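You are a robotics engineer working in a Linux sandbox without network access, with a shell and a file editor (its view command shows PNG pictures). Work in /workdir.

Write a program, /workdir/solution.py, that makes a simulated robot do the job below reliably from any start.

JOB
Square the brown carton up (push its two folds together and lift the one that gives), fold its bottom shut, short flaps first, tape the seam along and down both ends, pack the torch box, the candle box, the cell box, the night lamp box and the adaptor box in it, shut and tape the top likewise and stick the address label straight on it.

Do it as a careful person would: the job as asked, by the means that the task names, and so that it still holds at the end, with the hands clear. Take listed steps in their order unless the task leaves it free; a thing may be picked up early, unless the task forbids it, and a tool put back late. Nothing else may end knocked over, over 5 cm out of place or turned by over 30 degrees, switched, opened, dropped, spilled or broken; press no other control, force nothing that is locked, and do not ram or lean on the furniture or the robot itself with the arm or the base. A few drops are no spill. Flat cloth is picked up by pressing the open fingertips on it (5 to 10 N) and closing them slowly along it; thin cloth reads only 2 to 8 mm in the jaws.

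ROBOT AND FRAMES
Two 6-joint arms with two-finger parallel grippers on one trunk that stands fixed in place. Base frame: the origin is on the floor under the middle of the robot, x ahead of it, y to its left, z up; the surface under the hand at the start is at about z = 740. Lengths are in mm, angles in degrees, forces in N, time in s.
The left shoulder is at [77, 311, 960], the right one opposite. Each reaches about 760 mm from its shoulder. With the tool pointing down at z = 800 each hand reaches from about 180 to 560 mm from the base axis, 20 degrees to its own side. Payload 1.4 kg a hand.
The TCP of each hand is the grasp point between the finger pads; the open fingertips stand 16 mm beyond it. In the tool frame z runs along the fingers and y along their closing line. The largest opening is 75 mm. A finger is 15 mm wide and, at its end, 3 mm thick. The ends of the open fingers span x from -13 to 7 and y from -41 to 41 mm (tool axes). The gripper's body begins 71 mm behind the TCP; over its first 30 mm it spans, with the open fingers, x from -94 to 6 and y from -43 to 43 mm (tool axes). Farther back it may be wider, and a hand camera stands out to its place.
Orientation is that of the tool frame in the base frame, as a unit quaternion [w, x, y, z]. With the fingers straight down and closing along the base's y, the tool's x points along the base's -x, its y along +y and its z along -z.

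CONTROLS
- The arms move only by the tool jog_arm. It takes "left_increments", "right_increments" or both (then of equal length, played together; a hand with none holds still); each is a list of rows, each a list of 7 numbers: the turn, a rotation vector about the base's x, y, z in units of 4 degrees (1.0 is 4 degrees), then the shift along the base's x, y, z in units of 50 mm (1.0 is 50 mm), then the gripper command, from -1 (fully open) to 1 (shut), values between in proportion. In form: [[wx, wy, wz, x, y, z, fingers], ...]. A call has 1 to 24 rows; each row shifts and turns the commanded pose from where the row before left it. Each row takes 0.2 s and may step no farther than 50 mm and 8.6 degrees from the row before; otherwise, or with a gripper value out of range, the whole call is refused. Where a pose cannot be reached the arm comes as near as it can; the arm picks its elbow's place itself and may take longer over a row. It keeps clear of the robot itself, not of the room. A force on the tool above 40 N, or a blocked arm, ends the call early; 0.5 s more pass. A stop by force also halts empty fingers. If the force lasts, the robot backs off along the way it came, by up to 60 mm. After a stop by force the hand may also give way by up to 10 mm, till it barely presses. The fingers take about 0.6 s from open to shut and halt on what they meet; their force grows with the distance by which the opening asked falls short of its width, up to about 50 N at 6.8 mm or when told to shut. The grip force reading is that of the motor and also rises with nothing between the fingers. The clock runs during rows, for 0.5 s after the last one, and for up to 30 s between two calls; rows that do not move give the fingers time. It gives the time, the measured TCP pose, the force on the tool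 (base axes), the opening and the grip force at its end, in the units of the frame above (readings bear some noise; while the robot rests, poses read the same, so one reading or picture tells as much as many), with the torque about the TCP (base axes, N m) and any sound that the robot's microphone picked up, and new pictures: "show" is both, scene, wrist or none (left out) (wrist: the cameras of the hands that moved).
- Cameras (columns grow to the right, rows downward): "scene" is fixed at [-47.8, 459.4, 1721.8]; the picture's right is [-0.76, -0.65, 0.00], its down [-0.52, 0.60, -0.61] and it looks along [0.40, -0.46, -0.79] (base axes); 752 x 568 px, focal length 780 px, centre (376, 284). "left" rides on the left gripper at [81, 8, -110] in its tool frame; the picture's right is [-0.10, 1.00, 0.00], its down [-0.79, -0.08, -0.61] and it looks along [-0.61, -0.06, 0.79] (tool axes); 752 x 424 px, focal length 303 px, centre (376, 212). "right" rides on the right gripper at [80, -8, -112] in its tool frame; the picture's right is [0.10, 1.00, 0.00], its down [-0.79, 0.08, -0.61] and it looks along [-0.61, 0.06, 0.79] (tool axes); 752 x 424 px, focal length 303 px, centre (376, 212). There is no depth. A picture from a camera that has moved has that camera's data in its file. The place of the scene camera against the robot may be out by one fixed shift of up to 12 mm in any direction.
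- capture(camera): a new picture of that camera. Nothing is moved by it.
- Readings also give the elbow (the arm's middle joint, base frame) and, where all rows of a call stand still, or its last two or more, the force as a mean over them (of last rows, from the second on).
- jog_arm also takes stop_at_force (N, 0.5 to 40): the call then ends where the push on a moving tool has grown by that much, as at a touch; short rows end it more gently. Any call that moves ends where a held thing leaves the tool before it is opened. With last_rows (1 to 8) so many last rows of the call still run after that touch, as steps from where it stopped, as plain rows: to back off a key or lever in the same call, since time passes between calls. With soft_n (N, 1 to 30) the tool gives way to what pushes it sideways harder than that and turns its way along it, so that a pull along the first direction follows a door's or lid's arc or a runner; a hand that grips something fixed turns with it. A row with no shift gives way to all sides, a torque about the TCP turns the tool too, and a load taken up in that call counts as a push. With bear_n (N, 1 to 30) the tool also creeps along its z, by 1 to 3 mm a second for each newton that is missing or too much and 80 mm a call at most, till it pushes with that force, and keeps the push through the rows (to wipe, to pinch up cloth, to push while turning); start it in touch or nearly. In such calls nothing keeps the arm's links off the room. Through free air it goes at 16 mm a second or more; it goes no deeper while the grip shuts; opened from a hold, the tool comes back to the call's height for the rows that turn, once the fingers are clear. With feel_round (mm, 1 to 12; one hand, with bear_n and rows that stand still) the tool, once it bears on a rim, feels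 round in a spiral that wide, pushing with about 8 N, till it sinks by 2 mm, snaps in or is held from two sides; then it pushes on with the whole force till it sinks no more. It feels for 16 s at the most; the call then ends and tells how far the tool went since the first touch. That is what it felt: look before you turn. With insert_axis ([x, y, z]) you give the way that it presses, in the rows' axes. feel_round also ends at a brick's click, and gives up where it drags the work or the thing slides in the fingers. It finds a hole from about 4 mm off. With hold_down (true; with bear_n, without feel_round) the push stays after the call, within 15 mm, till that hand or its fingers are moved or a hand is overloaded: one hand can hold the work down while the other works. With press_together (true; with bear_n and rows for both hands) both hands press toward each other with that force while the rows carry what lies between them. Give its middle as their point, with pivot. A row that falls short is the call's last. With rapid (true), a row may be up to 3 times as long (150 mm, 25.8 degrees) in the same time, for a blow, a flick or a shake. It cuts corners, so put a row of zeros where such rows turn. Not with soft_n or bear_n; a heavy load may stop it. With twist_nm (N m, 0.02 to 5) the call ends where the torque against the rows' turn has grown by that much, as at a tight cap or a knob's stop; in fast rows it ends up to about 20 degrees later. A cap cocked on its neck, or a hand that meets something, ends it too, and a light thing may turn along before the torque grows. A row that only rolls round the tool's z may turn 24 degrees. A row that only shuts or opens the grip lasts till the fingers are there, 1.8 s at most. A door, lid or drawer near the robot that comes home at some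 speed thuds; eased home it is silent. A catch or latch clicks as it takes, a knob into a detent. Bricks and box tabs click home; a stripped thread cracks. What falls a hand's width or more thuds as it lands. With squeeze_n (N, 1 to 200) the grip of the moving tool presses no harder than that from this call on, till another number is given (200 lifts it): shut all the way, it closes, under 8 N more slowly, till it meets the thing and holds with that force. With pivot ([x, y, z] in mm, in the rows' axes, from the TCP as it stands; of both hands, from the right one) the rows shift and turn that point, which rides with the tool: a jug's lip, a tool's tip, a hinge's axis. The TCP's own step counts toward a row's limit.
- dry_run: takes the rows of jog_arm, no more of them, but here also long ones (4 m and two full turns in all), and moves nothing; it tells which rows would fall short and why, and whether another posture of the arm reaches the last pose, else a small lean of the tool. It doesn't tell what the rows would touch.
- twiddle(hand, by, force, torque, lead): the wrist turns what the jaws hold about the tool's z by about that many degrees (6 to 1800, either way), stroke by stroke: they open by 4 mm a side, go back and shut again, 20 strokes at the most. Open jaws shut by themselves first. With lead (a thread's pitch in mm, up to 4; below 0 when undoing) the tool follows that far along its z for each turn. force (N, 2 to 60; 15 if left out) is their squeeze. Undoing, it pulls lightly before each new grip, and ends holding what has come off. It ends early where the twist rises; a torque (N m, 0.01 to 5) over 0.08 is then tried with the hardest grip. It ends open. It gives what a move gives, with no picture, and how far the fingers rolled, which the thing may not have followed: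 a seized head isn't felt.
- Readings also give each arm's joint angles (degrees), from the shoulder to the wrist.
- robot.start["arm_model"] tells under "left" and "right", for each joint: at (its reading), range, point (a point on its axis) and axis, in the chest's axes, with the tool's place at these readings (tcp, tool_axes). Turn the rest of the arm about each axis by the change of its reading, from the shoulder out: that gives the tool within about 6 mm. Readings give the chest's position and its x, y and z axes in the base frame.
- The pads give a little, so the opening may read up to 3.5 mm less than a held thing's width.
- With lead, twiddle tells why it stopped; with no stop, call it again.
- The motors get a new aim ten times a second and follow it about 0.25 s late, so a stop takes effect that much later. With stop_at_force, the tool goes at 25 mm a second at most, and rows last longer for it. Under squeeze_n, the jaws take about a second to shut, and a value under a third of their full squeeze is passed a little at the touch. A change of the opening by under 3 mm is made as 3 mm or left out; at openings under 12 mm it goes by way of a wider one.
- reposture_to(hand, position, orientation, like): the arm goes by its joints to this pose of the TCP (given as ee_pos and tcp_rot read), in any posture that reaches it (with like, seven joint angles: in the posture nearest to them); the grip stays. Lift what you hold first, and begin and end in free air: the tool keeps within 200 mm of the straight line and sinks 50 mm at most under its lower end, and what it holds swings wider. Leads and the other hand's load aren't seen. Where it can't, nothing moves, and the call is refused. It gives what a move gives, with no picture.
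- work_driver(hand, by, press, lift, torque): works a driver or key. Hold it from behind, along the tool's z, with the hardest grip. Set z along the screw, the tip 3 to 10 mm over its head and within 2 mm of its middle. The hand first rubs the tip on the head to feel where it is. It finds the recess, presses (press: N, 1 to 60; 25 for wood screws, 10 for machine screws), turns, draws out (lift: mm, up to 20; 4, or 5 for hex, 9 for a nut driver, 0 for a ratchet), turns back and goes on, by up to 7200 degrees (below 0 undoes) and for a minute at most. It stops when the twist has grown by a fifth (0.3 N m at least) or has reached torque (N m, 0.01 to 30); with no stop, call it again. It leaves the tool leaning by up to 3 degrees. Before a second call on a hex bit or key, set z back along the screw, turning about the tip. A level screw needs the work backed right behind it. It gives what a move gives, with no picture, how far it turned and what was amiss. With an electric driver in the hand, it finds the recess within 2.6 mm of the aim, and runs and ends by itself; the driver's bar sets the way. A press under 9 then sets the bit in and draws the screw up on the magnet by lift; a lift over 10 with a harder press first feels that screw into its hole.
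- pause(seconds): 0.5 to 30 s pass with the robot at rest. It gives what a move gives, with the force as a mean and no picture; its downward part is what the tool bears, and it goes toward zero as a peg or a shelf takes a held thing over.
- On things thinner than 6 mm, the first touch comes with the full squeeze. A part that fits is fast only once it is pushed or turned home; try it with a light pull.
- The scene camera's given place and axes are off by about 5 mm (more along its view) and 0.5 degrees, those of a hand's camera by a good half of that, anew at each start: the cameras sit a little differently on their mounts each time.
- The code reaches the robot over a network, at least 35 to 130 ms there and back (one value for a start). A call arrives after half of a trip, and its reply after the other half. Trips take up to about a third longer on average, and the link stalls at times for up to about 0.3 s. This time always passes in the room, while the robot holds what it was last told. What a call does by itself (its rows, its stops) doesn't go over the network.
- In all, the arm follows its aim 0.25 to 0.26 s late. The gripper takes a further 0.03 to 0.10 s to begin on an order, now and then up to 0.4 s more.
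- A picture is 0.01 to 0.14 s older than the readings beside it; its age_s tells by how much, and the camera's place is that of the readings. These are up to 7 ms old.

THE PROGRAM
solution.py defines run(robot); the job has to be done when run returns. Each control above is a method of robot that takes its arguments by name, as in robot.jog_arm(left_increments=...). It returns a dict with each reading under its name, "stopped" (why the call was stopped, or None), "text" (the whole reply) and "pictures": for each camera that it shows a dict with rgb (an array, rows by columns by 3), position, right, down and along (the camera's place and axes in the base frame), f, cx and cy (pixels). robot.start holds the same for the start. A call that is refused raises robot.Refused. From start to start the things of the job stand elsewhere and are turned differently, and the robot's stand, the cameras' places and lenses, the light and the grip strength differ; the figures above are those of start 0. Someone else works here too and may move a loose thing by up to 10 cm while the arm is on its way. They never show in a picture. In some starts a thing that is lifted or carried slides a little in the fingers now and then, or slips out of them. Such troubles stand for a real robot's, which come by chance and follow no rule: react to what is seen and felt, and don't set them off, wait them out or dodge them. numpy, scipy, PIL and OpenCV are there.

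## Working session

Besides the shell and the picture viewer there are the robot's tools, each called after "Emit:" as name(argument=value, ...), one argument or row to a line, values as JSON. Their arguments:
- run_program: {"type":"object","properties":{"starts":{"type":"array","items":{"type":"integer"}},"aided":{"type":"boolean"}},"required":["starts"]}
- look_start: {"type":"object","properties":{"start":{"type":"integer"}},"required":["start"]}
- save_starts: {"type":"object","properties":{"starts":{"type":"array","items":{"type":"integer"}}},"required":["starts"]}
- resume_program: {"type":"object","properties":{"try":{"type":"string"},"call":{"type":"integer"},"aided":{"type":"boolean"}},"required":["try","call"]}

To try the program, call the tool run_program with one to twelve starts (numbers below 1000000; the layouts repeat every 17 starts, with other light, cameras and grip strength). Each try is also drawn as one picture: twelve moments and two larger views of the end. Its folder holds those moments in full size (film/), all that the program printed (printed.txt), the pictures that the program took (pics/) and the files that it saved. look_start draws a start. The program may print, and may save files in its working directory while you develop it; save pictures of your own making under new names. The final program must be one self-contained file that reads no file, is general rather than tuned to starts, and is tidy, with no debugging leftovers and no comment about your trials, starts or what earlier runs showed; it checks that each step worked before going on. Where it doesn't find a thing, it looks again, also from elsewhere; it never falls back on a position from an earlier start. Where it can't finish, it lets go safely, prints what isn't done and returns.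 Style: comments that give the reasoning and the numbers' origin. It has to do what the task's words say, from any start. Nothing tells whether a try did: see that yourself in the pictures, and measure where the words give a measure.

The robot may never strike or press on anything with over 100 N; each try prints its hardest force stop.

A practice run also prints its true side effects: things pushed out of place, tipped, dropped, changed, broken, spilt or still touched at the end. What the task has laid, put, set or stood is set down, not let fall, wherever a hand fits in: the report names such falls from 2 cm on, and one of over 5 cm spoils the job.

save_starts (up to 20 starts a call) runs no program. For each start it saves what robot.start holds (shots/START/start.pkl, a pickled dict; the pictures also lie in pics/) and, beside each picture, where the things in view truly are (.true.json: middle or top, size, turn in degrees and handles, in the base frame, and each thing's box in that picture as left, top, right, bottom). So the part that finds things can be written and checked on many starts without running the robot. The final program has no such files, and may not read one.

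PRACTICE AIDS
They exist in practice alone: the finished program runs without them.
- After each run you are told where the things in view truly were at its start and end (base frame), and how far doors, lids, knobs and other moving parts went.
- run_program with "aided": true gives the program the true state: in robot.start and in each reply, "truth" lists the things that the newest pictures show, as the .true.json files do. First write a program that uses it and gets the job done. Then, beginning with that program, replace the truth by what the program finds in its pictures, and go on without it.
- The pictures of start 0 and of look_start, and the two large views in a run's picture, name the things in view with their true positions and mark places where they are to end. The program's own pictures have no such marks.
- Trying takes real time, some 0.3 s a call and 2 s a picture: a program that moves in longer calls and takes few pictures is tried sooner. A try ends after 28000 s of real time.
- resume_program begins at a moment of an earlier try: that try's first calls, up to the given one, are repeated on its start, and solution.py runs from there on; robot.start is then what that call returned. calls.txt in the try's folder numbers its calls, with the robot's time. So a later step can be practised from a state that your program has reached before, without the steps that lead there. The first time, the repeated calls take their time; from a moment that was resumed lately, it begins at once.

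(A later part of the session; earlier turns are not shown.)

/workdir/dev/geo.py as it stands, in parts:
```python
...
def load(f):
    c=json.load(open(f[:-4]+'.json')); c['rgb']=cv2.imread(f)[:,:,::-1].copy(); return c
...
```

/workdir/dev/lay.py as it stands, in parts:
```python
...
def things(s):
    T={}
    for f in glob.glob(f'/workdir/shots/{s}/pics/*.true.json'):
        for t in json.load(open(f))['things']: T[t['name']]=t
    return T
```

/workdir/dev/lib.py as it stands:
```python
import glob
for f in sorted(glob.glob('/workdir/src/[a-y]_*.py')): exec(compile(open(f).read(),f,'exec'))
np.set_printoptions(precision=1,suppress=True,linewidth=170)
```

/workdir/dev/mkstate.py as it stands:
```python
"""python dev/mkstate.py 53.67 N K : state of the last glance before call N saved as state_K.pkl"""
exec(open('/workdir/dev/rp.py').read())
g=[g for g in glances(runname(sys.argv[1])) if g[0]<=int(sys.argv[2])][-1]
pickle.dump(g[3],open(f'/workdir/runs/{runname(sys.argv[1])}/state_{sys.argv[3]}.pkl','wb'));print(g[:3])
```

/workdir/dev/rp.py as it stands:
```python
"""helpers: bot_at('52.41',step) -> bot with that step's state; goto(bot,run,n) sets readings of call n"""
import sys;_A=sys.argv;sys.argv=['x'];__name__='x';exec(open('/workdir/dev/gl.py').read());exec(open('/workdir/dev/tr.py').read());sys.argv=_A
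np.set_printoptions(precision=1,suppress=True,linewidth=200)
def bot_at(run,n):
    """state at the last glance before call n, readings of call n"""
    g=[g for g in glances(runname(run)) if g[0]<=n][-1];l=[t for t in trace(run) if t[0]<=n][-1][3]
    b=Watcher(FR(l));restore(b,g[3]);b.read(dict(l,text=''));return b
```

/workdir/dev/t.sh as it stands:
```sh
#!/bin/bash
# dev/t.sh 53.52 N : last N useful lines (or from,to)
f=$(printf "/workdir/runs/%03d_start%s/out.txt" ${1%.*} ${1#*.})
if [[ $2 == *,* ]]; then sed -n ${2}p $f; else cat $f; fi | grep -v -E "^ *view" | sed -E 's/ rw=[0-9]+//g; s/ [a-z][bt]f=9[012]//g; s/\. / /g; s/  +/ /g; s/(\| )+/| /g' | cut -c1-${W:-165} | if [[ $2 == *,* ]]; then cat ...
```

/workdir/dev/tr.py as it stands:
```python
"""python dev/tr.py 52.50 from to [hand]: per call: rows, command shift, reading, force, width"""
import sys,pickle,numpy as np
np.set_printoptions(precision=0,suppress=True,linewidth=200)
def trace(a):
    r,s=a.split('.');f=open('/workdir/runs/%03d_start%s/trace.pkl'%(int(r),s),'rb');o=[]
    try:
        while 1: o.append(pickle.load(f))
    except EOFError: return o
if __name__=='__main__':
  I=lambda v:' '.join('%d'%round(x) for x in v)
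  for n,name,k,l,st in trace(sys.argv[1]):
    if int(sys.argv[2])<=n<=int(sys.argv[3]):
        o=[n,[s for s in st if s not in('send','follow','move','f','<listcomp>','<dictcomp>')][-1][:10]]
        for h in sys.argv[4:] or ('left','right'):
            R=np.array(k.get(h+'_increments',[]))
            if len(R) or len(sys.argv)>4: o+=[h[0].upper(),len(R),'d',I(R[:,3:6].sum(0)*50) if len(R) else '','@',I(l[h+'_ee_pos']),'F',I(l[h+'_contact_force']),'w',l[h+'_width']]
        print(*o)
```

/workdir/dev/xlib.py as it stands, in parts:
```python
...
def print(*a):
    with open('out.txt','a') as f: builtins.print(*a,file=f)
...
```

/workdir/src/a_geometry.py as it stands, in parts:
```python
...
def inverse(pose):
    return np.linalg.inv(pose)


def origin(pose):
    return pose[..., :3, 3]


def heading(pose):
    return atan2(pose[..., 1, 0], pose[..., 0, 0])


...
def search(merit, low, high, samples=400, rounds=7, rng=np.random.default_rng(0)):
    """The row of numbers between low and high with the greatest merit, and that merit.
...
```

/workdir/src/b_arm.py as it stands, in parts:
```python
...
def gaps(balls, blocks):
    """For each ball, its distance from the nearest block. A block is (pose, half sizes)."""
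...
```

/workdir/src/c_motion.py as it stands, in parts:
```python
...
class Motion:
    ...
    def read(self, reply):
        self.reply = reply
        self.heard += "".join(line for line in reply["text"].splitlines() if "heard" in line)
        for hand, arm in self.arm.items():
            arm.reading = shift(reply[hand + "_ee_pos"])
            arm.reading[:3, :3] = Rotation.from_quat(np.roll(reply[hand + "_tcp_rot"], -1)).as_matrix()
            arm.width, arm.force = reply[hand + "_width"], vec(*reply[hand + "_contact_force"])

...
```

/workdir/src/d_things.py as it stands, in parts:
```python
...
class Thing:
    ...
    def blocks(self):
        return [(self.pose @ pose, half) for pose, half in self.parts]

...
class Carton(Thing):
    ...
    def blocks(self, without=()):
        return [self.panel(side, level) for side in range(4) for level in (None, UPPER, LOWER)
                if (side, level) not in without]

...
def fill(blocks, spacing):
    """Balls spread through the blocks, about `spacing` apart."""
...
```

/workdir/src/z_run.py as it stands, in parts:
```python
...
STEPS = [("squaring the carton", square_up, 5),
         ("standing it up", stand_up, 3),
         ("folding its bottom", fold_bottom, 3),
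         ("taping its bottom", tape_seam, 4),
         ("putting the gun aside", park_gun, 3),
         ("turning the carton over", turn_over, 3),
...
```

```bash
cd /workdir && dev/t.sh 54.67 8,100 | cut -c1-150
```

```text
 see #333 gun 0.28 [ 472 -243 769.] -58.5 err [-31 92 -20.] 17.8 tilt 90
 see #336 gun 0.43 [ 471 -383 909.] -7.4 err [-44 9 42.] -21.1 tilt 90
 see #339 gun 0.67 [ 542 -311 773.] -80.7 err [-7 8 15.] -4.4 tilt 90
 see #342 gun 0.56 [ 572 -418 758.] 102.4 err [-13 78 -5.] -1.3 tilt 90
!! TROUBLE the gun can't be found
 #343 [406, -69, 866] yaw -40.0 tilt 90 btf=2 lw=89
 see #348 gun 0.28 [ 532 -276 769.] -82.0 err [ -4 40 -20.] -5.7 tilt 90
 see #351 gun 0.49 [ 454 -270 772.] -51.9 err [-54 65 4.] 24.4 tilt 90
 see #354 gun 0.55 [ 509 -258 913.] -99.5 err [-70 96 46.] -23.2 tilt 90
 see #357 gun 0.46 [ 476 -318 915.] -66.4 err [-68 50 42.] 9.9 tilt 90
!! TROUBLE the gun can't be found
 #358 [406, -69, 866] yaw -40.0 tilt 90 btf=2 lw=89
 see #362 gun 0.24 [ 517 -237 769.] -75.6 err [-10 83 -20.] 0.7 tilt 90
 see #365 gun 0.86 [ 546 -321 771.] -77.6 err [-1 -6 1.] -1.3 tilt 90
 plan push the gun over [ 39.4 -6.3 -111.8] risk 0.01
 see #370 gun 0.91 [ 430 -342 769.] -92.7 err [ 0 -5 0.] -0.4 tilt 0
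== 5 turning the carton over call 370 t=583 cpu=16
 see #375 carton 0.96 [467 -10 864.] -40.2 c 89.4 [90 86 90 85.] err [-2 2 -2.] | [406, -69, 866] yaw -40.0 tilt 90 btf=2 lw=89
 plan turn the carton over [-69.2 28.4 16.6 0.1 -44.2 41.5 73.3 0.4] risk 1.96
 why | finger:-2 |
 see #381 carton 0.92 [469 -10 866.] -40.8 c 88.7 [90 89 90 88.] err [-1 3 0.] | [406, -69, 866] yaw -40.0 tilt 90 btf=2 lw=89
 see #394 carton 0.93 [541 -68 853.] 7.9 c 89.8 [90 88 90 88.] err [-1 2 -0.] | [473, -120, 853] yaw 42.0 tilt 89 lw=89
 plan stand the carton [457.8 110.3 -22.7] risk 1.12
 why risk10:10 | |
 plan reach the torch box [ -1.2 47 4.8 2.9 416.5 -150 -31.8] risk 0.80
 why risk150:-150 | |
 by right 0
 see #398 torch box 0.87 [410 264 759.] 34.1 err [-2 5 0.] 0.4 tilt 0
 width 37.9
 plan reach the candle box [ 2.8 28.1 4 3.2 630.8 188 -27.7] risk 1.99
 why risk10:-4 risk150:188 | finger:3 |
 by left 0
 see #415 candle box 0.55 [631 38 755.] -69.9 err [ 32 -96 0.] 4.4 tilt 0
 see #419 candle box 0.92 [599 134 755.] -74.6 err [-1 1 0.] -0.3 tilt 0
!! TROUBLE the candle box has been moved
 #420 [473, -120, 853] yaw 42.0 tilt 89 lw=89
 see #427 carton 0.94 [544 -69 853.] -151.6 c 90.6 [-2 0 -1 -1.] err [1 1 0.] | [473, -120, 853] yaw 42.0 tilt 89 lw=89
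 plan stand the carton [457.5 111.1 -22.6] risk 0.98
 why risk10:10 | |
 plan reach the candle box [ -0.9 26.9 4 1.2 630.4 187.5 -27.9] risk 2.03
 why risk10:-4 risk150:187 | finger:3 risk10:14 | risk10:14
 by left 0
 see #431 candle box 0.82 [593 136 755.] -74.5 err [-6 2 0.] -0.2 tilt 0
 width 47.2
 plan carry the carton [-21.6 48.3 0.2 14 1.8] risk 0.02
 by right 0
 see #449 carton 0.90 [542 -70 854.] -122.3 c 90.8 [-0 0 1 -1.] err [-1 -0 1.] | [473, -120, 853] yaw 42.0 tilt 89 lw=89
 see #461 carton 0.96 [458 112 794.] -22.6 c 90.8 [-2 -0 0 1.] err [-1 1 1.] | [417, 40, 792] yaw 158.0 tilt 90 lw=89
 plan stand the carton [457.4 107.5 -22.9] risk 0.83
 why risk10:9 | |
== 6 packing the torch box call 461 t=755 cpu=50
 see #465 torch box 0.88 [ 416 -148 759.] -28.3 err [-2 -3 0.] -0.0 tilt 0
 plan pack the torch box [ 32.8 36.9 9.9 0.6 -5 -23.8 6 -15.3 2.3] risk 0.48
 why | |
 see #468 torch box 0.89 [ 420 -147 759.] -27.9 err [ 2 -1 0.] 0.4 tilt 0
 width 37.4
 held torch box [ 0.6 -0.2 -2.9] [-0.4 -0.3 0 ] 3.3
 see #478 torch box 0.90 [489 98 965.] -22.5 err [2 2 1.] 0.8 tilt 1
 see #478 torch box 0.88 [491 97 963.] -22.7 err [ 4 1 -1.] 0.6 tilt 1
 see #481 carton 0.96 [458 112 794.] -22.6 c 90.8 [-2 -1 1 2.] err [-0 1 1.] | [417, 40, 792] yaw 158.0 tilt 90 lw=89
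 plan pack the torch box [ 11.2 0.8 -5.8 -4.4 5.7 -16.7 -0.7] risk 0.33
 #489 [417, 39, 792] yaw 158.0 tilt 90 lw=89
 slot ('tor', array([ 34., -40., -28.]), 3)
== 7 packing the candle box call 489 t=794 cpu=55
 see #492 candle box 0.91 [633 185 755.] -26.9 err [0 3 0.] 0.4 tilt 0
 plan reach the candle box [ 2.8 31.4 -3.5 -2.9 430.2 -51.4 -33.4] risk 0.44
 why risk150:-51 | |
 by left 0
 see #495 candle box 0.85 [636 183 755.] -27.1 err [3 1 0.] 0.2 tilt 0
 width 46.6
 plan pack the candle box [ 32.4 33.9 11.2 -2.2 -2.6 -19.8 6.8 -9.1 9.3] risk 0.58
 why | |
```

```bash
cd /workdir && cat src/j_pack.py
```

```text
# ---------------------------------------------------------------------------------------------
# Packing. The boxes go in two lanes toward the far end, which leaves the near flap room to be
# creased. A slot is a box's place along and across the carton and the height of what it lies on.
# ---------------------------------------------------------------------------------------------

SLOTS = dict(zip(BOXES, ((38, -35, 0), (37, 32, 0), (-4, 31, 30), (55, -31, 38), (70, 31, 30))))
FLOOR = 8.5 - DEPTH / 2 - 1.5   # two layers of flaps, from the carton's middle
RELEASE = 8.0                   # there is room for the fingers to open by this much
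GENTLY = 12.0                   # newtons; enough for a box, and too little to dent it


def box_grip(box, along, lean, tilt=0, askew=0):
    """The hand on a box, in the box's frame. The fingertips go 20 mm down its sides at most."""
    height = box.size[2]
    level = np.maximum(height - 20, 7 + span(box) / 2 * np.abs(sin(tilt)))
    return shift(along, 0, level - height / 2) @ rz(askew) @ rx(tilt) @ ry(-lean) @ DOWN @ raised(-TIP)


def span(box):
    """How wide the hand opens for a box."""
    return min(box.size[1] + 22, FULL_OPENING)


def faced(box, hand, turn=0):
    """The same box, described with its x turned by 0 or 90 degrees and pointing away from the arm."""
    pose = box.pose @ rz(turn)
    turn += 180 * (pose[:2, 0] @ (origin(pose) - ARM_BASE[hand])[:2] < 0)
    return box.reframed(rz(turn))


def at_and_over(tool):
    """The pose of a grip, and the one from which it is approached."""
    return tool, raised(25) @ tool @ raised(-25)


def pick_box(bot, hand, name, grip):
    arm = bot.arm[hand]
    bot.hover(hand, name, lambda box: at_and_over(box.pose @ grip)[1], span(bot.things[name]))
    box = bot.things[name]
    tool = box.pose @ grip
    bot.settle({hand: tool})
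    width = bot.fingers(hand, 0, GENTLY, rows=7)
    log("  width", width)  # DEBUG
    if abs(width - box.size[1]) > 6:
        raise Trouble("the %s was missed" % name)
    box.pose = tool @ shift(0, origin(inverse(tool) @ arm.pose)[1], 0) @ inverse(grip)
    bot.take(hand, name)
    bot.move({hand: at_and_over(tool)[1]}, learn=0.7)


def put_box(bot, hand, pose, opening):
    tool = pose @ inverse(bot.arm[hand].held.pose)
    bot.settle({hand: raised(12) @ tool}, 2.5)
    bot.move({hand: raised(-3) @ tool}, speed=30)
    if origin(bot.arm[hand].pose - tool)[2] > 18:       # the lowest box is 24 mm high
        raise Trouble("the %s does not go down" % bot.arm[hand].holds)
    bot.release(hand, opening)


def move_box(bot, name, room, lean=40):
    """Move a box away from the balls of `room`, to where the left hand can take it with this lean."""
    others, lying = bot.blocks(name), bot.things[name]

    def spots(rows):
        return shift(rows[..., 4], rows[..., 5], TABLE + lying.size[2] / 2) @ rz(rows[..., 6])

    def risk(hand, turn, rows):
        box = faced(lying, hand, turn)
        grip, spot = box_grip(box, *rows.T[:4]), spots(rows) @ rz(turn)
        balls = move_balls(spot, fill(box.parts, 30))
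        total = nearness(gaps(balls, others).min(-1), 10) + nearness(bot.table_margin(balls[..., :3]), 8)
        total = total + nearness(gap_between(balls, room), 8) + 0.2 * nearness(rows[:, 5], 150)
        total = total + 0.1 * (((rows[:, :4] / (30, 100, 10, 10)) ** 2).sum(-1) + abs(turn) / 45)
        total = total + nearness(span(box) - box.size[1] - 8, 4)    # a finger may land on a box this wide
        for tool in at_and_over(box.pose @ grip) + at_and_over(spot @ grip):
            total = total + 0.7 * bot.risk({hand: tool}, span(box), others, alone=True)
        for tool in at_and_over(spots(rows) @ box_grip(box, 0, lean)):
            total = total + 0.5 * (bot.risk({"left": tool}, span(lying), others, alone=True, margin=6)
                                   + nearness(gap_between(move_balls(tool, PALM), room), 10))
        return total

    tilt = lying.size[2] / 2    # degrees; tilted further, the upper finger would miss the box
    bounds = (-10, 0, -tilt, -12, 230, -150, -100), (10, 60, tilt, 12, 680, 480, 60)
    options = [(hand, turn) for hand in HANDS for turn in (0, 90, -90)
               if faced(lying, hand, turn).size[1] < FULL_OPENING - 6]
    hand, turn = min(options, key=lambda option: least(partial(risk, *option), *bounds, 400, 6)[0])
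    row = choose(partial(risk, hand, turn), *bounds, "reach the " + name, 600, 12)
    log("  by", hand, turn)  # DEBUG
    box = bot.things[name] = faced(lying, hand, turn)
    grip, spot = box_grip(box, *row[:4]), spots(row) @ rz(turn)
    bot.rest(OTHER[hand])
    pick_box(bot, hand, name, grip)
    bot.travel(hand, at_and_over(spot @ grip)[1], 180)
    put_box(bot, hand, spot, span(box))
    bot.move({hand: at_and_over(spot @ grip)[1]}, speed=150)
    bot.things[name] = box.but(pose=spot).reframed(rz(-turn))
    bot.rest("right")


def way_in(carton, box, row, share):
    """The box on its way into its slot (share 0) from above the flaps (1). The row gives its tilt
    toward the middle, then how far ahead and how pitched it is at three points of the way."""
    along, across, level = SLOTS[box.name]
    weights = [np.interp(share, (0, 0.25, 0.5, 1), point) for point in np.eye(4)[1:]]
    middle = vec(along + row[..., 1:4] @ weights, across * (1 - share),
                 FLOOR + level + box.size[2] / 2 + (200 - level) * share)
    return levelled(carton.pose) @ shift(middle) @ rx(row[..., 0] * np.sign(across)) @ ry(-row[..., 4:] @ weights)


def way_in_risk(bot, box, grip, rows):
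    """From palm to camera the hand is nearly as long as the carton. Brushing a wall does no harm,
    but nothing may come down on the rim."""
    carton, opening = bot.things["carton"], box.size[1] + RELEASE
    rim = [(pose @ raised(half[2]), half * (1, 1, 0)) for pose, half in (carton.panel(side, UPPER) for side in range(4))]
    total, steps = 0.03 * ((rows / (8, 40, 40, 40, 25, 25, 25)) ** 2).sum(-1), []
    for share in np.linspace(0, 1, 13):
        at = way_in(carton, box, rows, share)
        balls = np.concatenate([move_balls(at @ grip, sparse(hand_balls(opening))),
                                move_balls(at, vec(*corners(box.parts).T, 0))], -2)
        steps.append(nearness(gaps(balls, rim).min(-1) - 4, 6) + 0.5 * nearness(gaps(balls, carton.blocks()[1::3]).min(-1), 3)
                     + 0.5 * nearness(gaps(balls, carton.blocks()[::3]).min(-1), 3))
        if share in (0, 0.5, 1):
            total = total + bot.risk({"left": at @ grip}, opening, bot.blocks("carton", box.name))
    return total + np.max(steps, 0) + np.mean(steps, 0)


def pack_box(name, bot, attempt):
    back_to_work(bot, attempt)
    bot.rest("right")
    left, low, high = bot.arm["left"], (0, -20, -30, -40, -20, -25, -25), (12, 20, 30, 40, 20, 25, 25)

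    def packing(rows):
        return 0.15 * (rows[:, 0] / 30) ** 2 + way_in_risk(bot, box, box_grip(box, *rows.T[:2]), rows[:, 2:])

    def picking_too(rows):
        return packing(rows) + sum(bot.risk({"left": tool}, span(box), bot.blocks(name))
                                   for tool in at_and_over(box.pose @ box_grip(box, *rows.T[:2])))

    box = bot.things[name] = faced(bot.look(name, ["left"]), "left")
    bounds = (-20, -15) + low, (12 + box.size[0] / 6, 42) + high
    value, row = least(packing, *bounds)
    if least(picking_too, *bounds)[0] > value + 0.5:
        move_box(bot, name, fill(bot.things["carton"].blocks(), 110), row[1])
        box = bot.things[name]
    pick_box(bot, "left", name, box_grip(box, *choose(picking_too, *bounds, "pack the " + name)[:2]))
    held = left.held

    def tools(row, *shares):
        return [way_in(bot.things["carton"], box, row, share) @ inverse(held.pose) for share in shares]

    bot.travel("left", tools(np.zeros(7), 1)[0], 180)
    bot.check_hold("left", CAMERA_ERRORS, 10)
    if not bot.glance("carton", CAMERA_ERRORS, carton_freedom(1, 3, 0)):
        bot.look("carton", ["right"], carton_freedom(1, 10, 0))
        bot.rest("right")
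    row = choose(partial(way_in_risk, bot, box, inverse(held.pose)), low, high, "pack the " + name)
    bot.move({"left": tools(row, 1)}, learn=0.8)
    try:
        bot.move({"left": tools(row, 0.85, 0.7)}, learn=0.6)
        bot.move({"left": tools(row, 0.5, 0.25)})
        put_box(bot, "left", way_in(bot.things["carton"], box, row, 0), box.size[1] + RELEASE)
    except Trouble:
        if left.width > 8:
            raise
        bot.release("left", box.size[1] + RELEASE)      # it has slipped out, into the carton
    finally:    # on any other way out, the hand would catch on the carton
        bot.relax("left")
        way_out = [tool for tool in tools(row, 0.25, 0.5, 0.75) if origin(tool - left.pose)[2] > 0]
        bot.move({"left": way_out + tools(row, 1)}, speed=100)
    del bot.things[name]
    peek(bot, "left"); log("  slot", *[(n[:3], place(inverse(bot.robot.G @ bot.things["carton"].pose), t["centre"]).round(), t["tilt"]) for n, t in bot.robot.T.items() if n == name])  # DEBUG
```

```bash
cd /workdir && export OMP_NUM_THREADS=1 OPENBLAS_NUM_THREADS=1
cat dev/top.py | head -30; cat > /tmp/b.py <<'E'
exec(open('/workdir/dev/rp.py').read())
b=bot_at('54.67',606)
for n,t in b.things.items(): print(n,origin(t.pose),round(heading(t.pose)))
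box=b.things['night lamp box'];B=fill(box.blocks(),20)
for n,t in b.things.items(): print(n,[int(gaps(B,[k]).min()) for k in t.blocks()])
E
python /tmp/b.py; for f in runs/04[4-9]*/ runs/05*/; do grep -H "left the tool" $f/out.txt 2>/dev/null | grep ">>" | sed -E 's/runs.(.*)..out.txt: +>> ([0-9]+) .*\((.*) hand.*/\1 \2 \3/' ; done | tr '\n' ';'
```

```text
"""top view: python dev/top.py 7 1:3 (layout[:sim step])"""
import sys
__name__='x'
exec(open('/workdir/dev/sim.py').read());sys.modules['x']=sys.modules['__main__']
ims=[]
for a in sys.argv[1:]:
    b=pickle.load(open('/tmp/sim_%s_%s.pkl'%tuple(a.split(':')),'rb')) if ':' in a else world(int(a));im=np.full((330,520,3),255,np.uint8);P=lambda p:np.int32(np.c_[220-p[:,1]*.4,380-p[:,0]*.4])
    for x in range(200,901,100): cv2.line(im,*P(np.array([[x,600],[x,-800]])).tolist(),(225,225,225))
    for y in range(-700,501,100): cv2.line(im,*P(np.array([[0,y],[1000,y]])).tolist(),(225,225,225) if y else (150,150,150))
    for n,t in b.things.items():
        for bl in t.blocks()+[x[1] for x in t.looks()]*(n=='table'): cv2.polylines(im,[cv2.convexHull(P(corners([bl])))],1,{'carton':(0,100,200),'gun':(0,0,255)}.get(n,(0,0,0)))
        if n in BOXES: cv2.putText(im,n[:2],(P(origin(t.pose)[None])[0]+(-7,4)).tolist(),0,.4,(255,0,0))
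    cv2.putText(im,a,(5,320),0,.6,(0,0,255));ims.append(im)
sheet(ims,3)
carton [461.2 117.2 792.5] -20
table [ 697.6 -199.3  740. ] -1
feeder [ 739.9 -362.   815. ] 0
board [892.4 -39.1 873. ] -1
night lamp box [575.1 273.4 760. ] 5
adaptor box [703.5 -37.9 760. ] 78
gun [ 429.8 -341.7  769. ] -93
carton [96, 118, 75, 68, 95, 71, 154, 169, 98, 221, 232, 146]
table [254, 434, -2, 137, 196, 490]
feeder [490, 490]
board [219]
night lamp box [-30]
adaptor box [260]
gun [490, 490, 490, 490, 490]
049_start18 265 right;049_start18 365 right;049_start31 269 right;052_start41 654 left;052_start41 756 left;053_start58 69 left;053_start67 191 right;053_start67 310 right;
```

```bash
cd /workdir && sed -n '/^def crowding/,/^def plan_squaring/p' src/h_carton.py | head -120; grep -n "^def \|^class " src/h_carton.py
```

```text
def crowding(bot, balls):
    """The risk for a carton that takes up these balls. A box only costs the work of moving it."""
    return nearness(gaps(balls, bot.blocks("carton", *BOXES) + BODY).min(-1), 4) + sum(
        0.15 * above(-gaps(balls, bot.things[name].blocks()).min(-1), -12, 6) for name in BOXES if name in bot.things)


def make_room(bot, balls):
    for name in BOXES:
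        if name in bot.things and gaps(balls, bot.things[name].blocks()).min() < 3:
            move_box(bot, name, balls)
            bot.rest("left")


def sweep(carton):
    """Balls that fill what the carton takes up while it is squared, in the frame of its bed.
    The hands push it up to 2 cm ahead."""
    left_hand = [vec(np.linspace(LEDGE, -LEDGE, 7), LENGTH / 2 + 25, 35, 15), vec((-20, 15, 50), LENGTH / 2 + 80, 45, 20)]
    return np.vstack([fill(carton.lying(shift(ahead, 0, 0), angle).blocks(), spacing) for angle, spacing, ahead
                      in ((2, 60, 0), (25, 120, 20), (45, 120, 20), (90, 250, 10), (WALL_STOP, 250, 0))] + left_hand)


def squaring_risk(bot, bed, start, rows):
    others, ajar = bot.blocks("carton"), start > AJAR
    best, play = ((0, 0, 0, 0, -15), (25, 25, 1, 20, 25)) if ajar else ((17, 0, 20, 0, -35), (2, 15, 20, 20, 20))
    total = 0.02 * (((rows[:, :5] - best) / play) ** 2).sum(-1)
    for angle in (start, 50, 100, WALL_STOP) if ajar else (start, 25):
        tools, openings = {"right": cage(bed, rows, angle, BESIDE * (angle == start))[0]}, {"left": 0, "right": cage_width(angle)}
        if angle <= 100:
            tools["left"] = (chock(bed, rows, angle) if ajar else pin(bed, rows, -12 * (angle == start), CARD))[0]
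        walls = [(bed @ pose, half) for pose, half in bot.things["carton"].lying(np.eye(4), angle).blocks()]
        pushes = {"left": (PINNING / (1 + (ajar or angle == start)), vec(0, 0, TIP))}
        total = total + 0.7 * bot.risk(tools, openings, others, walls, alone=angle > 100, pushes=pushes)
    # Afterwards a hand has to get at the flaps, between them and the robot's deck.
    total = total + (not ajar) * nearness(place(bed, (LEDGE, 0, 0))[..., 0] - 242, 10)
    return total + nearness(bot.table_margin(place_all(bed, vec(LEDGE - 12, (-20, 40), 0))), 5)


def slide_carton(bot, goal, room):
    """Draw the flat carton over the table with the fingertips of both hands pressed on it, after
    clearing its way and the balls of `room`."""
    carton = bot.things["carton"]
    bed, flat = carton.bed(), fill(carton.lying(np.eye(4), 2).blocks(), 40)
    step = inverse(bed) @ goal

    def way(share, early):
        """Each of the two shifts and the turn may come early or late, to get round what is near."""
        done = share + early * min(share, 1 - share)
        return bed @ shift(origin(step) * done) @ rz(rotation_vector(step)[2] * done[..., 2])

    def passing(early):
        return np.concatenate([move_balls(way(share, early), flat) for share in np.linspace(0.2, 0.8, 5)], -2)

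    early = least(lambda rows: crowding(bot, passing(rows)) + 0.02 * norm(rows), (-1,) * 3, (1,) * 3, 60, 3)[1]
    make_room(bot, np.vstack([passing(early), room]))

    def touches(rows, share):
        found = {}
        for hand, row in zip(HANDS, np.split(rows, 2, -1)):
            frame = way(share, early) @ shift(row[..., 0], -WIDTH / 2 - 120 * MIRROR[hand], 3 * CARD)
            found[hand] = touching(frame @ rz(row[..., 1]) @ ry(-row[..., 2]) @ DOWN, origin(frame), DOWNWARD, 40)
        return found

    def tools(rows, share, height=0):
        return {hand: raised(height) @ pose for hand, (pose, _) in touches(rows, share).items()}

    def risk(rows):
        return (sum(bot.risk(tools(rows, share), 40, bot.blocks("carton")) for share in (0, 0.5, 1))
                + 0.03 * ((rows / ((50, 200, 20) * 2)) ** 2).sum(-1))

    rows = choose(risk, (-40, -110, -10) * 2, (90, 110, 35) * 2, "slide the carton", 500, 9)
    log("  early", early)  # DEBUG
    for hand, tool in tools(rows, 0, 30).items():
        bot.travel(hand, tool, opening=40)
    for before, share, force in ((0, 0, 0), (0, 0, 8), (0, 0.5, 8), (0.5, 1, 8), (0.5, 1, 3)):
        # The friction of card on the table is 0.4.
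        drags = {hand: 0.4 * unit(origin(tools(rows, share)[hand] - tools(rows, before)[hand])) for hand in HANDS}
        bot.move(tools(rows, share), {hand: (force * (DOWNWARD + drags[hand]), spot)
                                      for hand, (_, spot) in touches(rows, share).items()}, 60)
    bot.move(tools(rows, 1, 40), speed=150)
    bot.things["carton"] = carton.lying(goal, 2)


def look_at_lying(bot):
    carton = bot.things["carton"]
    guesses = [carton.lying(carton.bed(), angle) for angle in (2, 20, 40, 60, 85)]
    return bot.look("carton", HANDS, carton_freedom(15, 0, 0), guesses)


def plan_squaring(bot):
21:def pin(bed, row, ahead, height):
27:def chock(bed, row, angle, out=0, height=0):
33:def cage_width(angle):
38:def cage(bed, row, angle, out=0):
48:def crowding(bot, balls):
54:def make_room(bot, balls):
61:def sweep(carton):
69:def squaring_risk(bot, bed, start, rows):
85:def slide_carton(bot, goal, room):
130:def look_at_lying(bot):
136:def plan_squaring(bot):
162:def pin_ledge(bot, bed, row):
186:def raise_fold(bot, row, angles, inward, left_hand=None, bending=2.5):
208:def meet_fold(bot, row):
235:def leave_fold(bot, row, kept):
244:def crack_open(bot, row):
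256:def push_open(bot, row):
280:def square_up(bot, attempt):
298:def carry_carton(bot, goals):
355:def tip_over(bot):
401:def bring_to_work(bot):
415:def back_to_work(bot, attempt):
425:def stand_up(bot, attempt):
431:def turn_over(bot, attempt):
451:class Pusher:
484:def plan_pushers(bot, carton, sides, lasts, places=(0, 0)):
518:def meet_flaps(bot, pushers):
527:def push_flaps(bot, pushers, angles, weight=2.0, holder=None):
553:def hold_flap(bot, pusher, force):
560:def leave_flaps(bot, pushers, rest):
567:def shut_last_flap(bot, left, right):
576:def fold_bottom(bot, attempt):
601:def make_way(bot, holder, left):
623:def fold_top(bot, attempt):
```

```bash
cd /workdir && export OMP_NUM_THREADS=1 OPENBLAS_NUM_THREADS=1 && cat > /tmp/b.py <<'E'
exec(open('/workdir/dev/lib.py').read())
import pickle,glob,re
for i in range(17):
    P=pickle.load(open(f'/workdir/dev/lay/{i}.pkl','rb'));o=[i,origin(P['table'])[:2].round(),'board',origin(inverse(P['table'])@P['board'])[:2].round(),'|']
    for f in sorted(glob.glob('/workdir/runs/05*_start*/state_0.pkl')+glob.glob('/workdir/runs/04[5-9]*_start*/state_0.pkl')):
        s=int(re.search(r'start(\d+)',f)[1])
        if s%17==i:
            t=pickle.load(open(f,'rb'))['things']['table'][1];o+=[s,origin(t['pose'])[:2].round(),round(t.get('proof',0),2)]
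    print(*o)
E
python /tmp/b.py
```

```text
0 [ 536. -145.] board [168. 199.] |
1 [486. -45.] board [207. 196.] | 1 [269. -45.] 0.63 18 [490. -53.] 0.6 35 [483. -54.] 0.6 52 [470. -43.] 0.59
2 [582. -93.] board [210. 207.] | 36 [581. -98.] 0.73
3 [587. -96.] board [197. 148.] | 54 [586. -94.] 0.72
4 [533. -97.] board [206. 201.] | 55 [ 527. -100.] 0.66
5 [588. -45.] board [194. 160.] | 5 [588. -45.] 0.72 22 [587. -41.] 0.74 22 [586. -41.] 0.74 22 [587. -41.] 0.74
6 [ 539. -136.] board [172. 174.] | 57 [ 537. -140.] 0.59
7 [ 635. -248.] board [208. 168.] | 41 [ 641. -245.] 0.75 58 [ 635. -246.] 0.76
8 [584. -42.] board [195. 180.] |
9 [ 530. -192.] board [194. 166.] |
10 [ 636. -143.] board [193. 172.] |
11 [635. -92.] board [194. 164.] |
12 [582. -37.] board [194. 160.] |
13 [ 623. -143.] board [186. 187.] |
14 [ 641. -191.] board [186. 176.] | 14 [ 641. -191.] 0.67 31 [ 636. -192.] 0.69
15 [ 588. -187.] board [201. 228.] |
16 [ 696. -198.] board [194. 163.] | 16 [ 696. -198.] 0.73 33 [ 691. -197.] 0.73 50 [ 695. -194.] 0.72 67 [ 698. -199.] 0.73
```

View /workdir/shots/16/pics/000_scene.png

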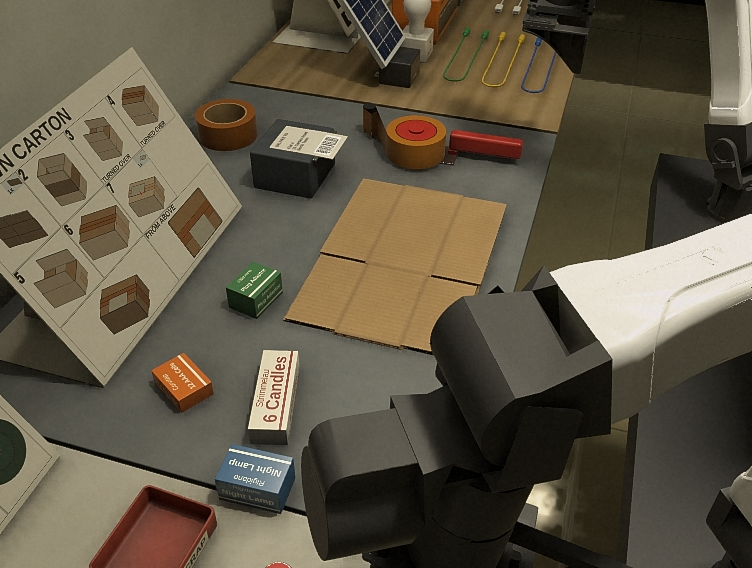

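```bash
cd /workdir && cat src/f_vision.py
```

```text
# ---------------------------------------------------------------------------------------------
# Seeing. A thing is first found roughly by its colour; then its outline is laid on the edges in
# the pictures. The same fit measures the errors of the joints' readings and the cameras' mounts.
# ---------------------------------------------------------------------------------------------


def above(value, level, width):
    return 0.5 + 0.5 * np.tanh((value - level) / width)


# How likely a pixel has a colour, from log(red / green), log(green / blue) and log(brightness),
# each less that of the grey table, which takes out the light's and the camera's cast.
COLOURS = {
    "brown": lambda u, v, w: above(u, 0.17, 0.06) * above(v, 0.25, 0.1) * above(-u, -0.6, 0.1),
    "orange": lambda u, v, w: above(u, 0.5, 0.15) * above(v, 0.3, 0.2),
    "yellow": lambda u, v, w: above(v - 2 * np.abs(u - 0.04), 0.3, 0.08),
    "red": lambda u, v, w: above(u - v, 0.45, 0.2),
    "green": lambda u, v, w: above(-u, 0.12, 0.1) * above(v, 0.15, 0.1),
    "blue": lambda u, v, w: above(-u - v, 0.35, 0.2) * above(-v, 0.05, 0.08),
    "white": lambda u, v, w: above(w, 0.35, 0.25) * above(-u - v, -0.45, 0.12),
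    "grey": lambda u, v, w: above(-np.abs(u + v), -0.15, 0.05) * above(-np.abs(w), -0.45, 0.15),
    "black": lambda u, v, w: above(-w, 0.6, 0.35),
}
# How far a camera's mount may be out (shift, turn), and for a hand's camera also the base of its
# arm (shift, turn) and the readings of the six joints; after the robot's description.
MOUNT, BASE, JOINTS = slice(0, 6), slice(6, 12), slice(12, 18)
HAND_ERRORS = np.repeat([2.0, 0.3, 8.0, 0.6, 2.0, 2.5], 3)
CAMERA_ERRORS = {"left": HAND_ERRORS, "right": HAND_ERRORS, "scene": np.repeat([8, 0.5, 0, 0, 0, 0], 3)}
JITTER = np.repeat([0.8, 0.2], 3)       # what the play in the joints adds from picture to picture


def sample(image, pixels):
    flat = pixels.reshape(-1, pixels.shape[-2], 2).astype(np.float32)
    return cv2.remap(image, flat, None, cv2.INTER_LINEAR).reshape(pixels.shape[:-1] + image.shape[2:])


def shades_of(rgb):
    """What COLOURS goes by. The 10 grey levels keep the grain in dark places from counting."""
    return np.log(rgb + 10) @ np.float32([[1, 0, 1 / 3], [-1, 1, 1 / 3], [0, -1, 1 / 3]])


def depth_along(eye, rays, blocks):
    """How far each ray (of length 1) runs before it meets one of the blocks."""
    depth = np.full(rays.shape[:-1], np.inf)
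    for pose, half in blocks:
        start, way = place(inverse(pose), eye), rays @ pose[:3, :3] + 1e-12
        a, b = (-half - start) / way, (half - start) / way
        enter, leave = np.minimum(a, b).max(-1), np.maximum(a, b).min(-1)
        depth = np.where((enter < leave) & (enter > 0), np.minimum(depth, enter), depth)
    return depth


class Camera:
    def __init__(self, name):
        self.name = name
        self.errors = np.zeros(18)      # as in CAMERA_ERRORS
        self.grey = None                # the table's colour to this camera
        self.mount = None               # its pose on its hand


class View:
    """A picture, and how the arms stood when it was taken."""

    def __init__(self, camera, picture, arms):
        self.camera, self.focal, self.centre = camera, picture["f"], vec(picture["cx"], picture["cy"]) - 0.5
        self.mount = shift(picture["position"])
        self.mount[:3, :3] = np.transpose([picture[axis] for axis in ("right", "down", "along")])
        if camera.name in arms:
            self.mount = inverse(arms[camera.name].reading) @ self.mount
        self.arms = {hand: (arm.q - arm.offset, arm.width, arm) for hand, arm in arms.items()}
        self.rgb = cv2.GaussianBlur(np.float32(picture["rgb"]), (0, 0), 0.8)
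        self.aim()

    def pose_with(self, errors):
        name = self.camera.name
        pose = self.mount @ twist(errors[MOUNT])
        if name in HANDS:
            pose = Linkage(name, errors[BASE]).tool_pose(self.arms[name][0] + errors[JOINTS]) @ pose
        return pose

    def aim(self):
        """Work out where the camera was, and which pixels the arms leave free."""
        self.pose = self.pose_with(self.camera.errors)
        self.free = np.ones(self.rgb.shape[:2], np.float32)
        balls = [move_balls(inverse(self.pose), fill(BODY[:1], 40) + (0, 0, 0, 12))]
        for hand, (q, width, arm) in self.arms.items():
            if hand == self.camera.name:
                balls.append(move_balls(inverse(self.mount), hand_balls(width)[:-7] + (0, 0, 0, 3)))
            else:
                balls.append(move_balls(inverse(self.pose), arm.balls(q + arm.offset, width) + (0, 0, 0, 18)))
        for x, y, z, radius in np.vstack(balls):
            if z > radius:
                middle = np.int32(self.centre + vec(x, y) * self.focal / z)
                cv2.circle(self.free, middle.tolist(), int(self.focal * radius / z), 0, -1)

    def project(self, points, pose=None):
        local = place_all(inverse(self.pose if pose is None else pose), points)
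        return self.centre + self.focal * local[..., :2] / np.maximum(local[..., 2:], 1)

    def table_shades(self):
        """The shades of the pixels that are neither coloured nor the robot's, on the table."""
        pixels = self.project(vec(*np.meshgrid(np.arange(330, 620, 8), np.arange(-480, 300, 8)), TABLE))
        shades = shades_of(sample(self.rgb, pixels))[sample(self.free, pixels) > 0.99]
        return shades[np.abs(shades[:, 0] + shades[:, 1]) < 0.35]

    def colour(self, name, rgb):
        return COLOURS[name](*np.moveaxis(shades_of(rgb) - np.float32(self.camera.grey), -1, 0))

    def map_of(self, colour):
        """At half size: where the colour shows, and where anything but the robot does."""
        free = self.free[::2, ::2]
        return cv2.blur(np.dstack([self.colour(colour, self.rgb[::2, ::2]) * free, free]), (3, 3))


def find(thing, views, reach, turn, allowed=lambda poses: 1):
    """The thing, moved over the table to where its colours show on it but not round it."""
    looks, middle, marks = thing.but(skin=thing.marks or thing.skin).looks(), origin(thing.pose), []
    for colour in dict(looks):
        blocks = [b for c, b in looks if c == colour]
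        inside = fill(blocks, min(50, max(b[1].max() for b in blocks) / 3))[:, :3] - middle
        centre, size, angle = cv2.minAreaRect(np.float32(corners(blocks) - middle)[:, :2].copy())
        frame = cv2.boxPoints((centre, np.add(size, 24), angle))
        ring = np.linspace(frame, np.roll(frame, 1, 0), 8, endpoint=False).reshape(-1, 2)
        beside = np.argmax(inside[:, 2] - 3 * norm(ring[:, None] - inside[:, :2]), 1)
        ring = vec(*ring.T, inside[beside, 2])      # as high as the thing is next to it
        inside = np.random.default_rng(0).permutation(inside)[:80]
        weights = np.r_[np.ones(len(inside)) / len(inside), -0.8 * np.ones(len(ring)) / len(ring)]
        maps = [view.map_of(colour) for view in views]
        marks.append((np.vstack([inside, ring]), weights, maps))

    def moves(rows):
        return shift(middle) @ shift(rows[..., 0], rows[..., 1], 0) @ rz(rows[..., 2])

    def merit(rows):
        total = 0
        for points, weights, maps in marks:
            points = place_all(moves(rows), points)
            sums = sum(sample(m, view.project(points) / 2) for m, view in zip(maps, views))
            total = total + sums[..., 0] / (sums[..., 1] + 1) @ weights    # a mean over who sees it
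        return total * allowed(moves(rows) @ shift(-middle) @ thing.pose)

    most = np.r_[np.broadcast_to(reach, 2), turn]
    row, _ = search(merit, -most, most, int(300 + most[0] * most[1] / 50), 6)
    close = np.minimum(most, (40, 40, 90))
    row, _ = search(merit, row - close, row + close, 300, 9)
    return thing.but(pose=moves(row) @ shift(-middle) @ thing.pose)


def find_flaps(carton, views):
    """The carton with its upper flaps turned to cover most brown and least else. Its outline
    would fit just as well with a flap taken for shut that truly stands up."""
    gains = [np.minimum(view.map_of("brown"), (0.4, 1)) @ (2.5, -0.5) for view in views]

    def merit(guess):
        total = -2 * np.abs(guess.flaps - carton.flaps).sum()     # a few pixels prove nothing
        for view, gain in zip(views, gains):
            covered = np.zeros(gain.shape, np.uint8)
            for panel in np.int32(np.round(view.project(corners(guess.blocks())) / 2)).reshape(-1, 8, 2):
                cv2.fillConvexPoly(covered, cv2.convexHull(panel), 1)
            total += gain[covered > 0].sum()
        return total

    best = carton
    for side in (LEFT, RIGHT, FAR, NEAR):
        best = max([best] + [best.folded([side], angle) for angle in range(-40, 91, 10)], key=merit)
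    return best


class Outline:
    """Points on the outline of a thing in one view, and the edges that cross near each."""

    def __init__(self, thing, view, others, reach):
        self.view, eye, looks = view, origin(view.pose), thing.looks()
        rows = []       # (frame's number, point, tangent, outward) in that frame
        for number, (_, (pose, half)) in enumerate(looks):
            seen_from = place(inverse(pose), eye)
            for along, a, b, i, j in [(k, (k + 1) % 3, (k + 2) % 3, i, j)
                                      for k in range(3) for i in (-1, 1) for j in (-1, 1)]:
                # An edge is on the outline where just one of its two faces is turned to the camera.
                if half[along] > 5 and (i * seen_from[a] > half[a]) != (j * seen_from[b] > half[b]):
                    tangent, outward = np.eye(3)[along], i * np.eye(3)[a] + j * np.eye(3)[b]
                    for t in np.linspace(3 - half[along], half[along] - 3, int(2 + half[along] ** 0.6)):
                        rows.append(np.r_[number, outward * half + t * tangent, tangent, outward])
        for middle, radius in thing.rims:
            if place(inverse(thing.pose), eye)[2] > middle[2] + 20:
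                for turned in rz(np.linspace(0, 360, int(6 + radius / 2), endpoint=False)):
                    rows.append(np.r_[-1, middle + radius * turned[:3, 0], turned[:3, 1], turned[:3, 0]])
        rows = np.reshape(rows, (-1, 10))
        self.numbers, self.local = rows[:, 0].astype(int), rows[:, 1:4]
        frames, points = self.frames(thing)[self.numbers], self.points(self.frames(thing))
        across = unit(np.cross(points - eye, rotate(frames, rows[:, 4:7])))
        across *= np.sign((across * rotate(frames, rows[:, 7:])).sum(-1))[:, None]

        def behind(step, blocks):
            return depth_along(eye, unit(points + step * across - eye), blocks) - norm(points - eye)

        # An edge in front of the thing itself counts if it stands well off it, and off the outline.
        close, wide = (behind(step, [b for _, b in looks]) for step in (0.7, 7))
        outer = np.isinf(close) & (self.numbers >= 0)
        inner = (close > 12) & (wide > 12) & np.isfinite(wide) | (self.numbers < 0)
        pixels = view.project(points)
        tangents = unit(view.project(points + rotate(frames, rows[:, 4:7])) - pixels)
        normals = tangents[:, ::-1] * (1, -1)
        normals *= np.sign(((view.project(points + across) - pixels) * normals).sum(-1))[:, None]
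        keep = (outer & np.isinf(wide) | inner & ~outer) & (behind(1, others) > -3)
        keep &= sample(view.free, pixels[:, None] + normals[:, None] * [[-4], [4]]).min(-1) > 0.99
        self.numbers, self.local, self.pixels, self.normals = (
            a[keep] for a in (self.numbers, self.local, pixels, normals))
        if keep.any():
            self.scan(tangents[keep], outer[keep], np.array([c for c, _ in looks])[self.numbers],
                      int(3 + reach * view.focal / norm(points - eye).mean()), min(0.4, 2 / reach))

    def scan(self, tangents, outer, colours, reach, stray):
        """Across each point: where the picture changes most (`at`, in pixels) and how clearly.

        An edge where the thing's colour does not end counts by `stray` only."""
        steps = np.arange(-reach - 3, reach + 4)
        line = self.pixels[:, None] + self.normals[:, None] * steps[:, None]
        rgb = sum(sample(self.view.rgb, line + t * tangents[:, None]) for t in (-2, 0, 2)) / 3
        shades = shades_of(rgb)
        change = norm(rgb[:, 2:] - rgb[:, :-2])
        before, here, after = change[:, 1:-3], change[:, 2:-2], change[:, 3:-1]
        self.at = steps[3:-3] + 0.5 * (after - before) / np.maximum(2 * here - before - after, 1e-6)
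        # Brightness counts for less than colour, since shadows change it too.
        contrast = norm((shades[:, 4:-2] - shades[:, 2:-4]) * (1, 1, 0.4))
        free = sample(self.view.free, line) > 0.99
        self.clear = (here >= before) * (here > after) * free[:, :-6] * free[:, 6:] / (1 + 0.01 / (contrast**2 + 1e-9))
        for colour in set(colours[outer]):
            has = self.view.colour(colour, rgb)
            right = outer & (colours == colour)
            self.clear[right] *= (stray + 1.2 * has[:, :-6] * (1 - has[:, 6:]))[right]

    @staticmethod
    def frames(thing):
        return np.array([pose for _, (pose, _) in thing.looks()] + [thing.pose])

    def points(self, frames):
        return place(frames[self.numbers], self.local)

    def offsets(self, frames, pose):
        """By how many pixels the points move outward, with the thing and the camera placed so."""
        return ((self.view.project(self.points(frames), pose) - self.pixels) * self.normals).sum(-1)

    def match(self, offsets, blur):
        """The edge that each point is drawn to, and how surely (0 to 1) there is one."""
        pull = self.clear * np.exp(-0.5 * np.minimum(((self.at - offsets[:, None]) / blur) ** 2, 50))
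        total = pull.sum(-1) + 1e-9
        return (pull * self.at).sum(-1) / total, total / (total + 0.15)


def fit_once(things, freedoms, views, others, reach, calibrate):
    """Move the things' outlines onto the edges within `reach` mm of them.

    The unknowns, each in units of how far it may be out, are the things' freedoms, a jitter for
    each view and, to calibrate, the cameras' errors. The outlines are linear in them."""
    cameras = list(dict.fromkeys(v.camera for v in views)) if calibrate else []
    ends = np.cumsum([0] + [len(f) for f in freedoms] + [6] * len(views) + [18] * len(cameras))
    columns = {id(key): slice(a, b) for key, a, b in zip(things + views + cameras, ends, ends[1:])}
    tiny, outlines, expected = 0.01, [], np.zeros(ends[-1])
    for camera in cameras:
        expected[columns[id(camera)]] = -camera.errors / np.maximum(CAMERA_ERRORS[camera.name], 1e-9)
    for thing, freedom in zip(things, freedoms):
        frames = Outline.frames(thing)
        nudged = [Outline.frames(thing.varied(by)) if by.any() else frames for by in tiny * np.diag(freedom)]
        hiding = list(others) + [b for t in things if t is not thing for b in t.blocks()]
        for view in views:
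            line = Outline(thing, view, hiding, reach)
            if len(line.pixels) < 5:
                continue
            line.thing, line.slopes = thing, np.zeros((ends[-1], len(line.pixels)))
            line.slopes[columns[id(thing)]] = [line.offsets(f, view.pose) / tiny for f in nudged]
            line.slopes[columns[id(view)]] = [line.offsets(frames, view.pose @ twist(by)) / tiny
                                              for by in tiny * np.diag(JITTER)]
            if calibrate:
                line.slopes[columns[id(view.camera)]] = [
                    line.offsets(frames, view.pose_with(view.camera.errors + by)) / tiny
                    for by in tiny * np.diag(CAMERA_ERRORS[view.camera.name])]
            outlines.append(line)
    unknowns = np.zeros(ends[-1])
    for share in np.linspace(1, 0, 14):
        normal, right = np.eye(ends[-1]), expected.copy()
        for line in outlines:
            widest = line.at.shape[1] / 4
            blur = max(1.0, widest / 5) ** (1 - share) * widest ** share
            edge, sure = line.match(unknowns @ line.slopes, blur)
            normal += (line.slopes * sure) @ line.slopes.T / (1 + blur) ** 2
            right += (line.slopes * sure) @ edge / (1 + blur) ** 2
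        unknowns = np.linalg.solve(normal, right)
    for camera in cameras:
        camera.errors = camera.errors + unknowns[columns[id(camera)]] * CAMERA_ERRORS[camera.name]
    for view in views if calibrate else ():
        view.aim()
    for view in views: view.jitter = unknowns[columns[id(view)]] * JITTER  # DEBUG
    fit_once.lines = [(l, unknowns @ l.slopes) for l in outlines]  # DEBUG
    doubts, fitted = np.sqrt(np.diag(inverse(normal))), []
    for thing, freedom in zip(things, freedoms):
        hits = [line.match(unknowns @ line.slopes, 1.2)[1] > 0.4 for line in outlines if line.thing is thing]
        fitted.append(thing.varied(unknowns[columns[id(thing)]] * freedom))
        fitted[-1].proof = np.concatenate(hits + [[False] * 5]).mean()  # the share of it that showed
        fitted[-1].doubt = doubts[columns[id(thing)]] * freedom
    return fitted


def fit(things, freedoms, views, others=(), reaches=(14, 4), calibrate=False):
    for reach in reaches:
        things = fit_once(things, freedoms, views, others, reach, calibrate)
    return things
```

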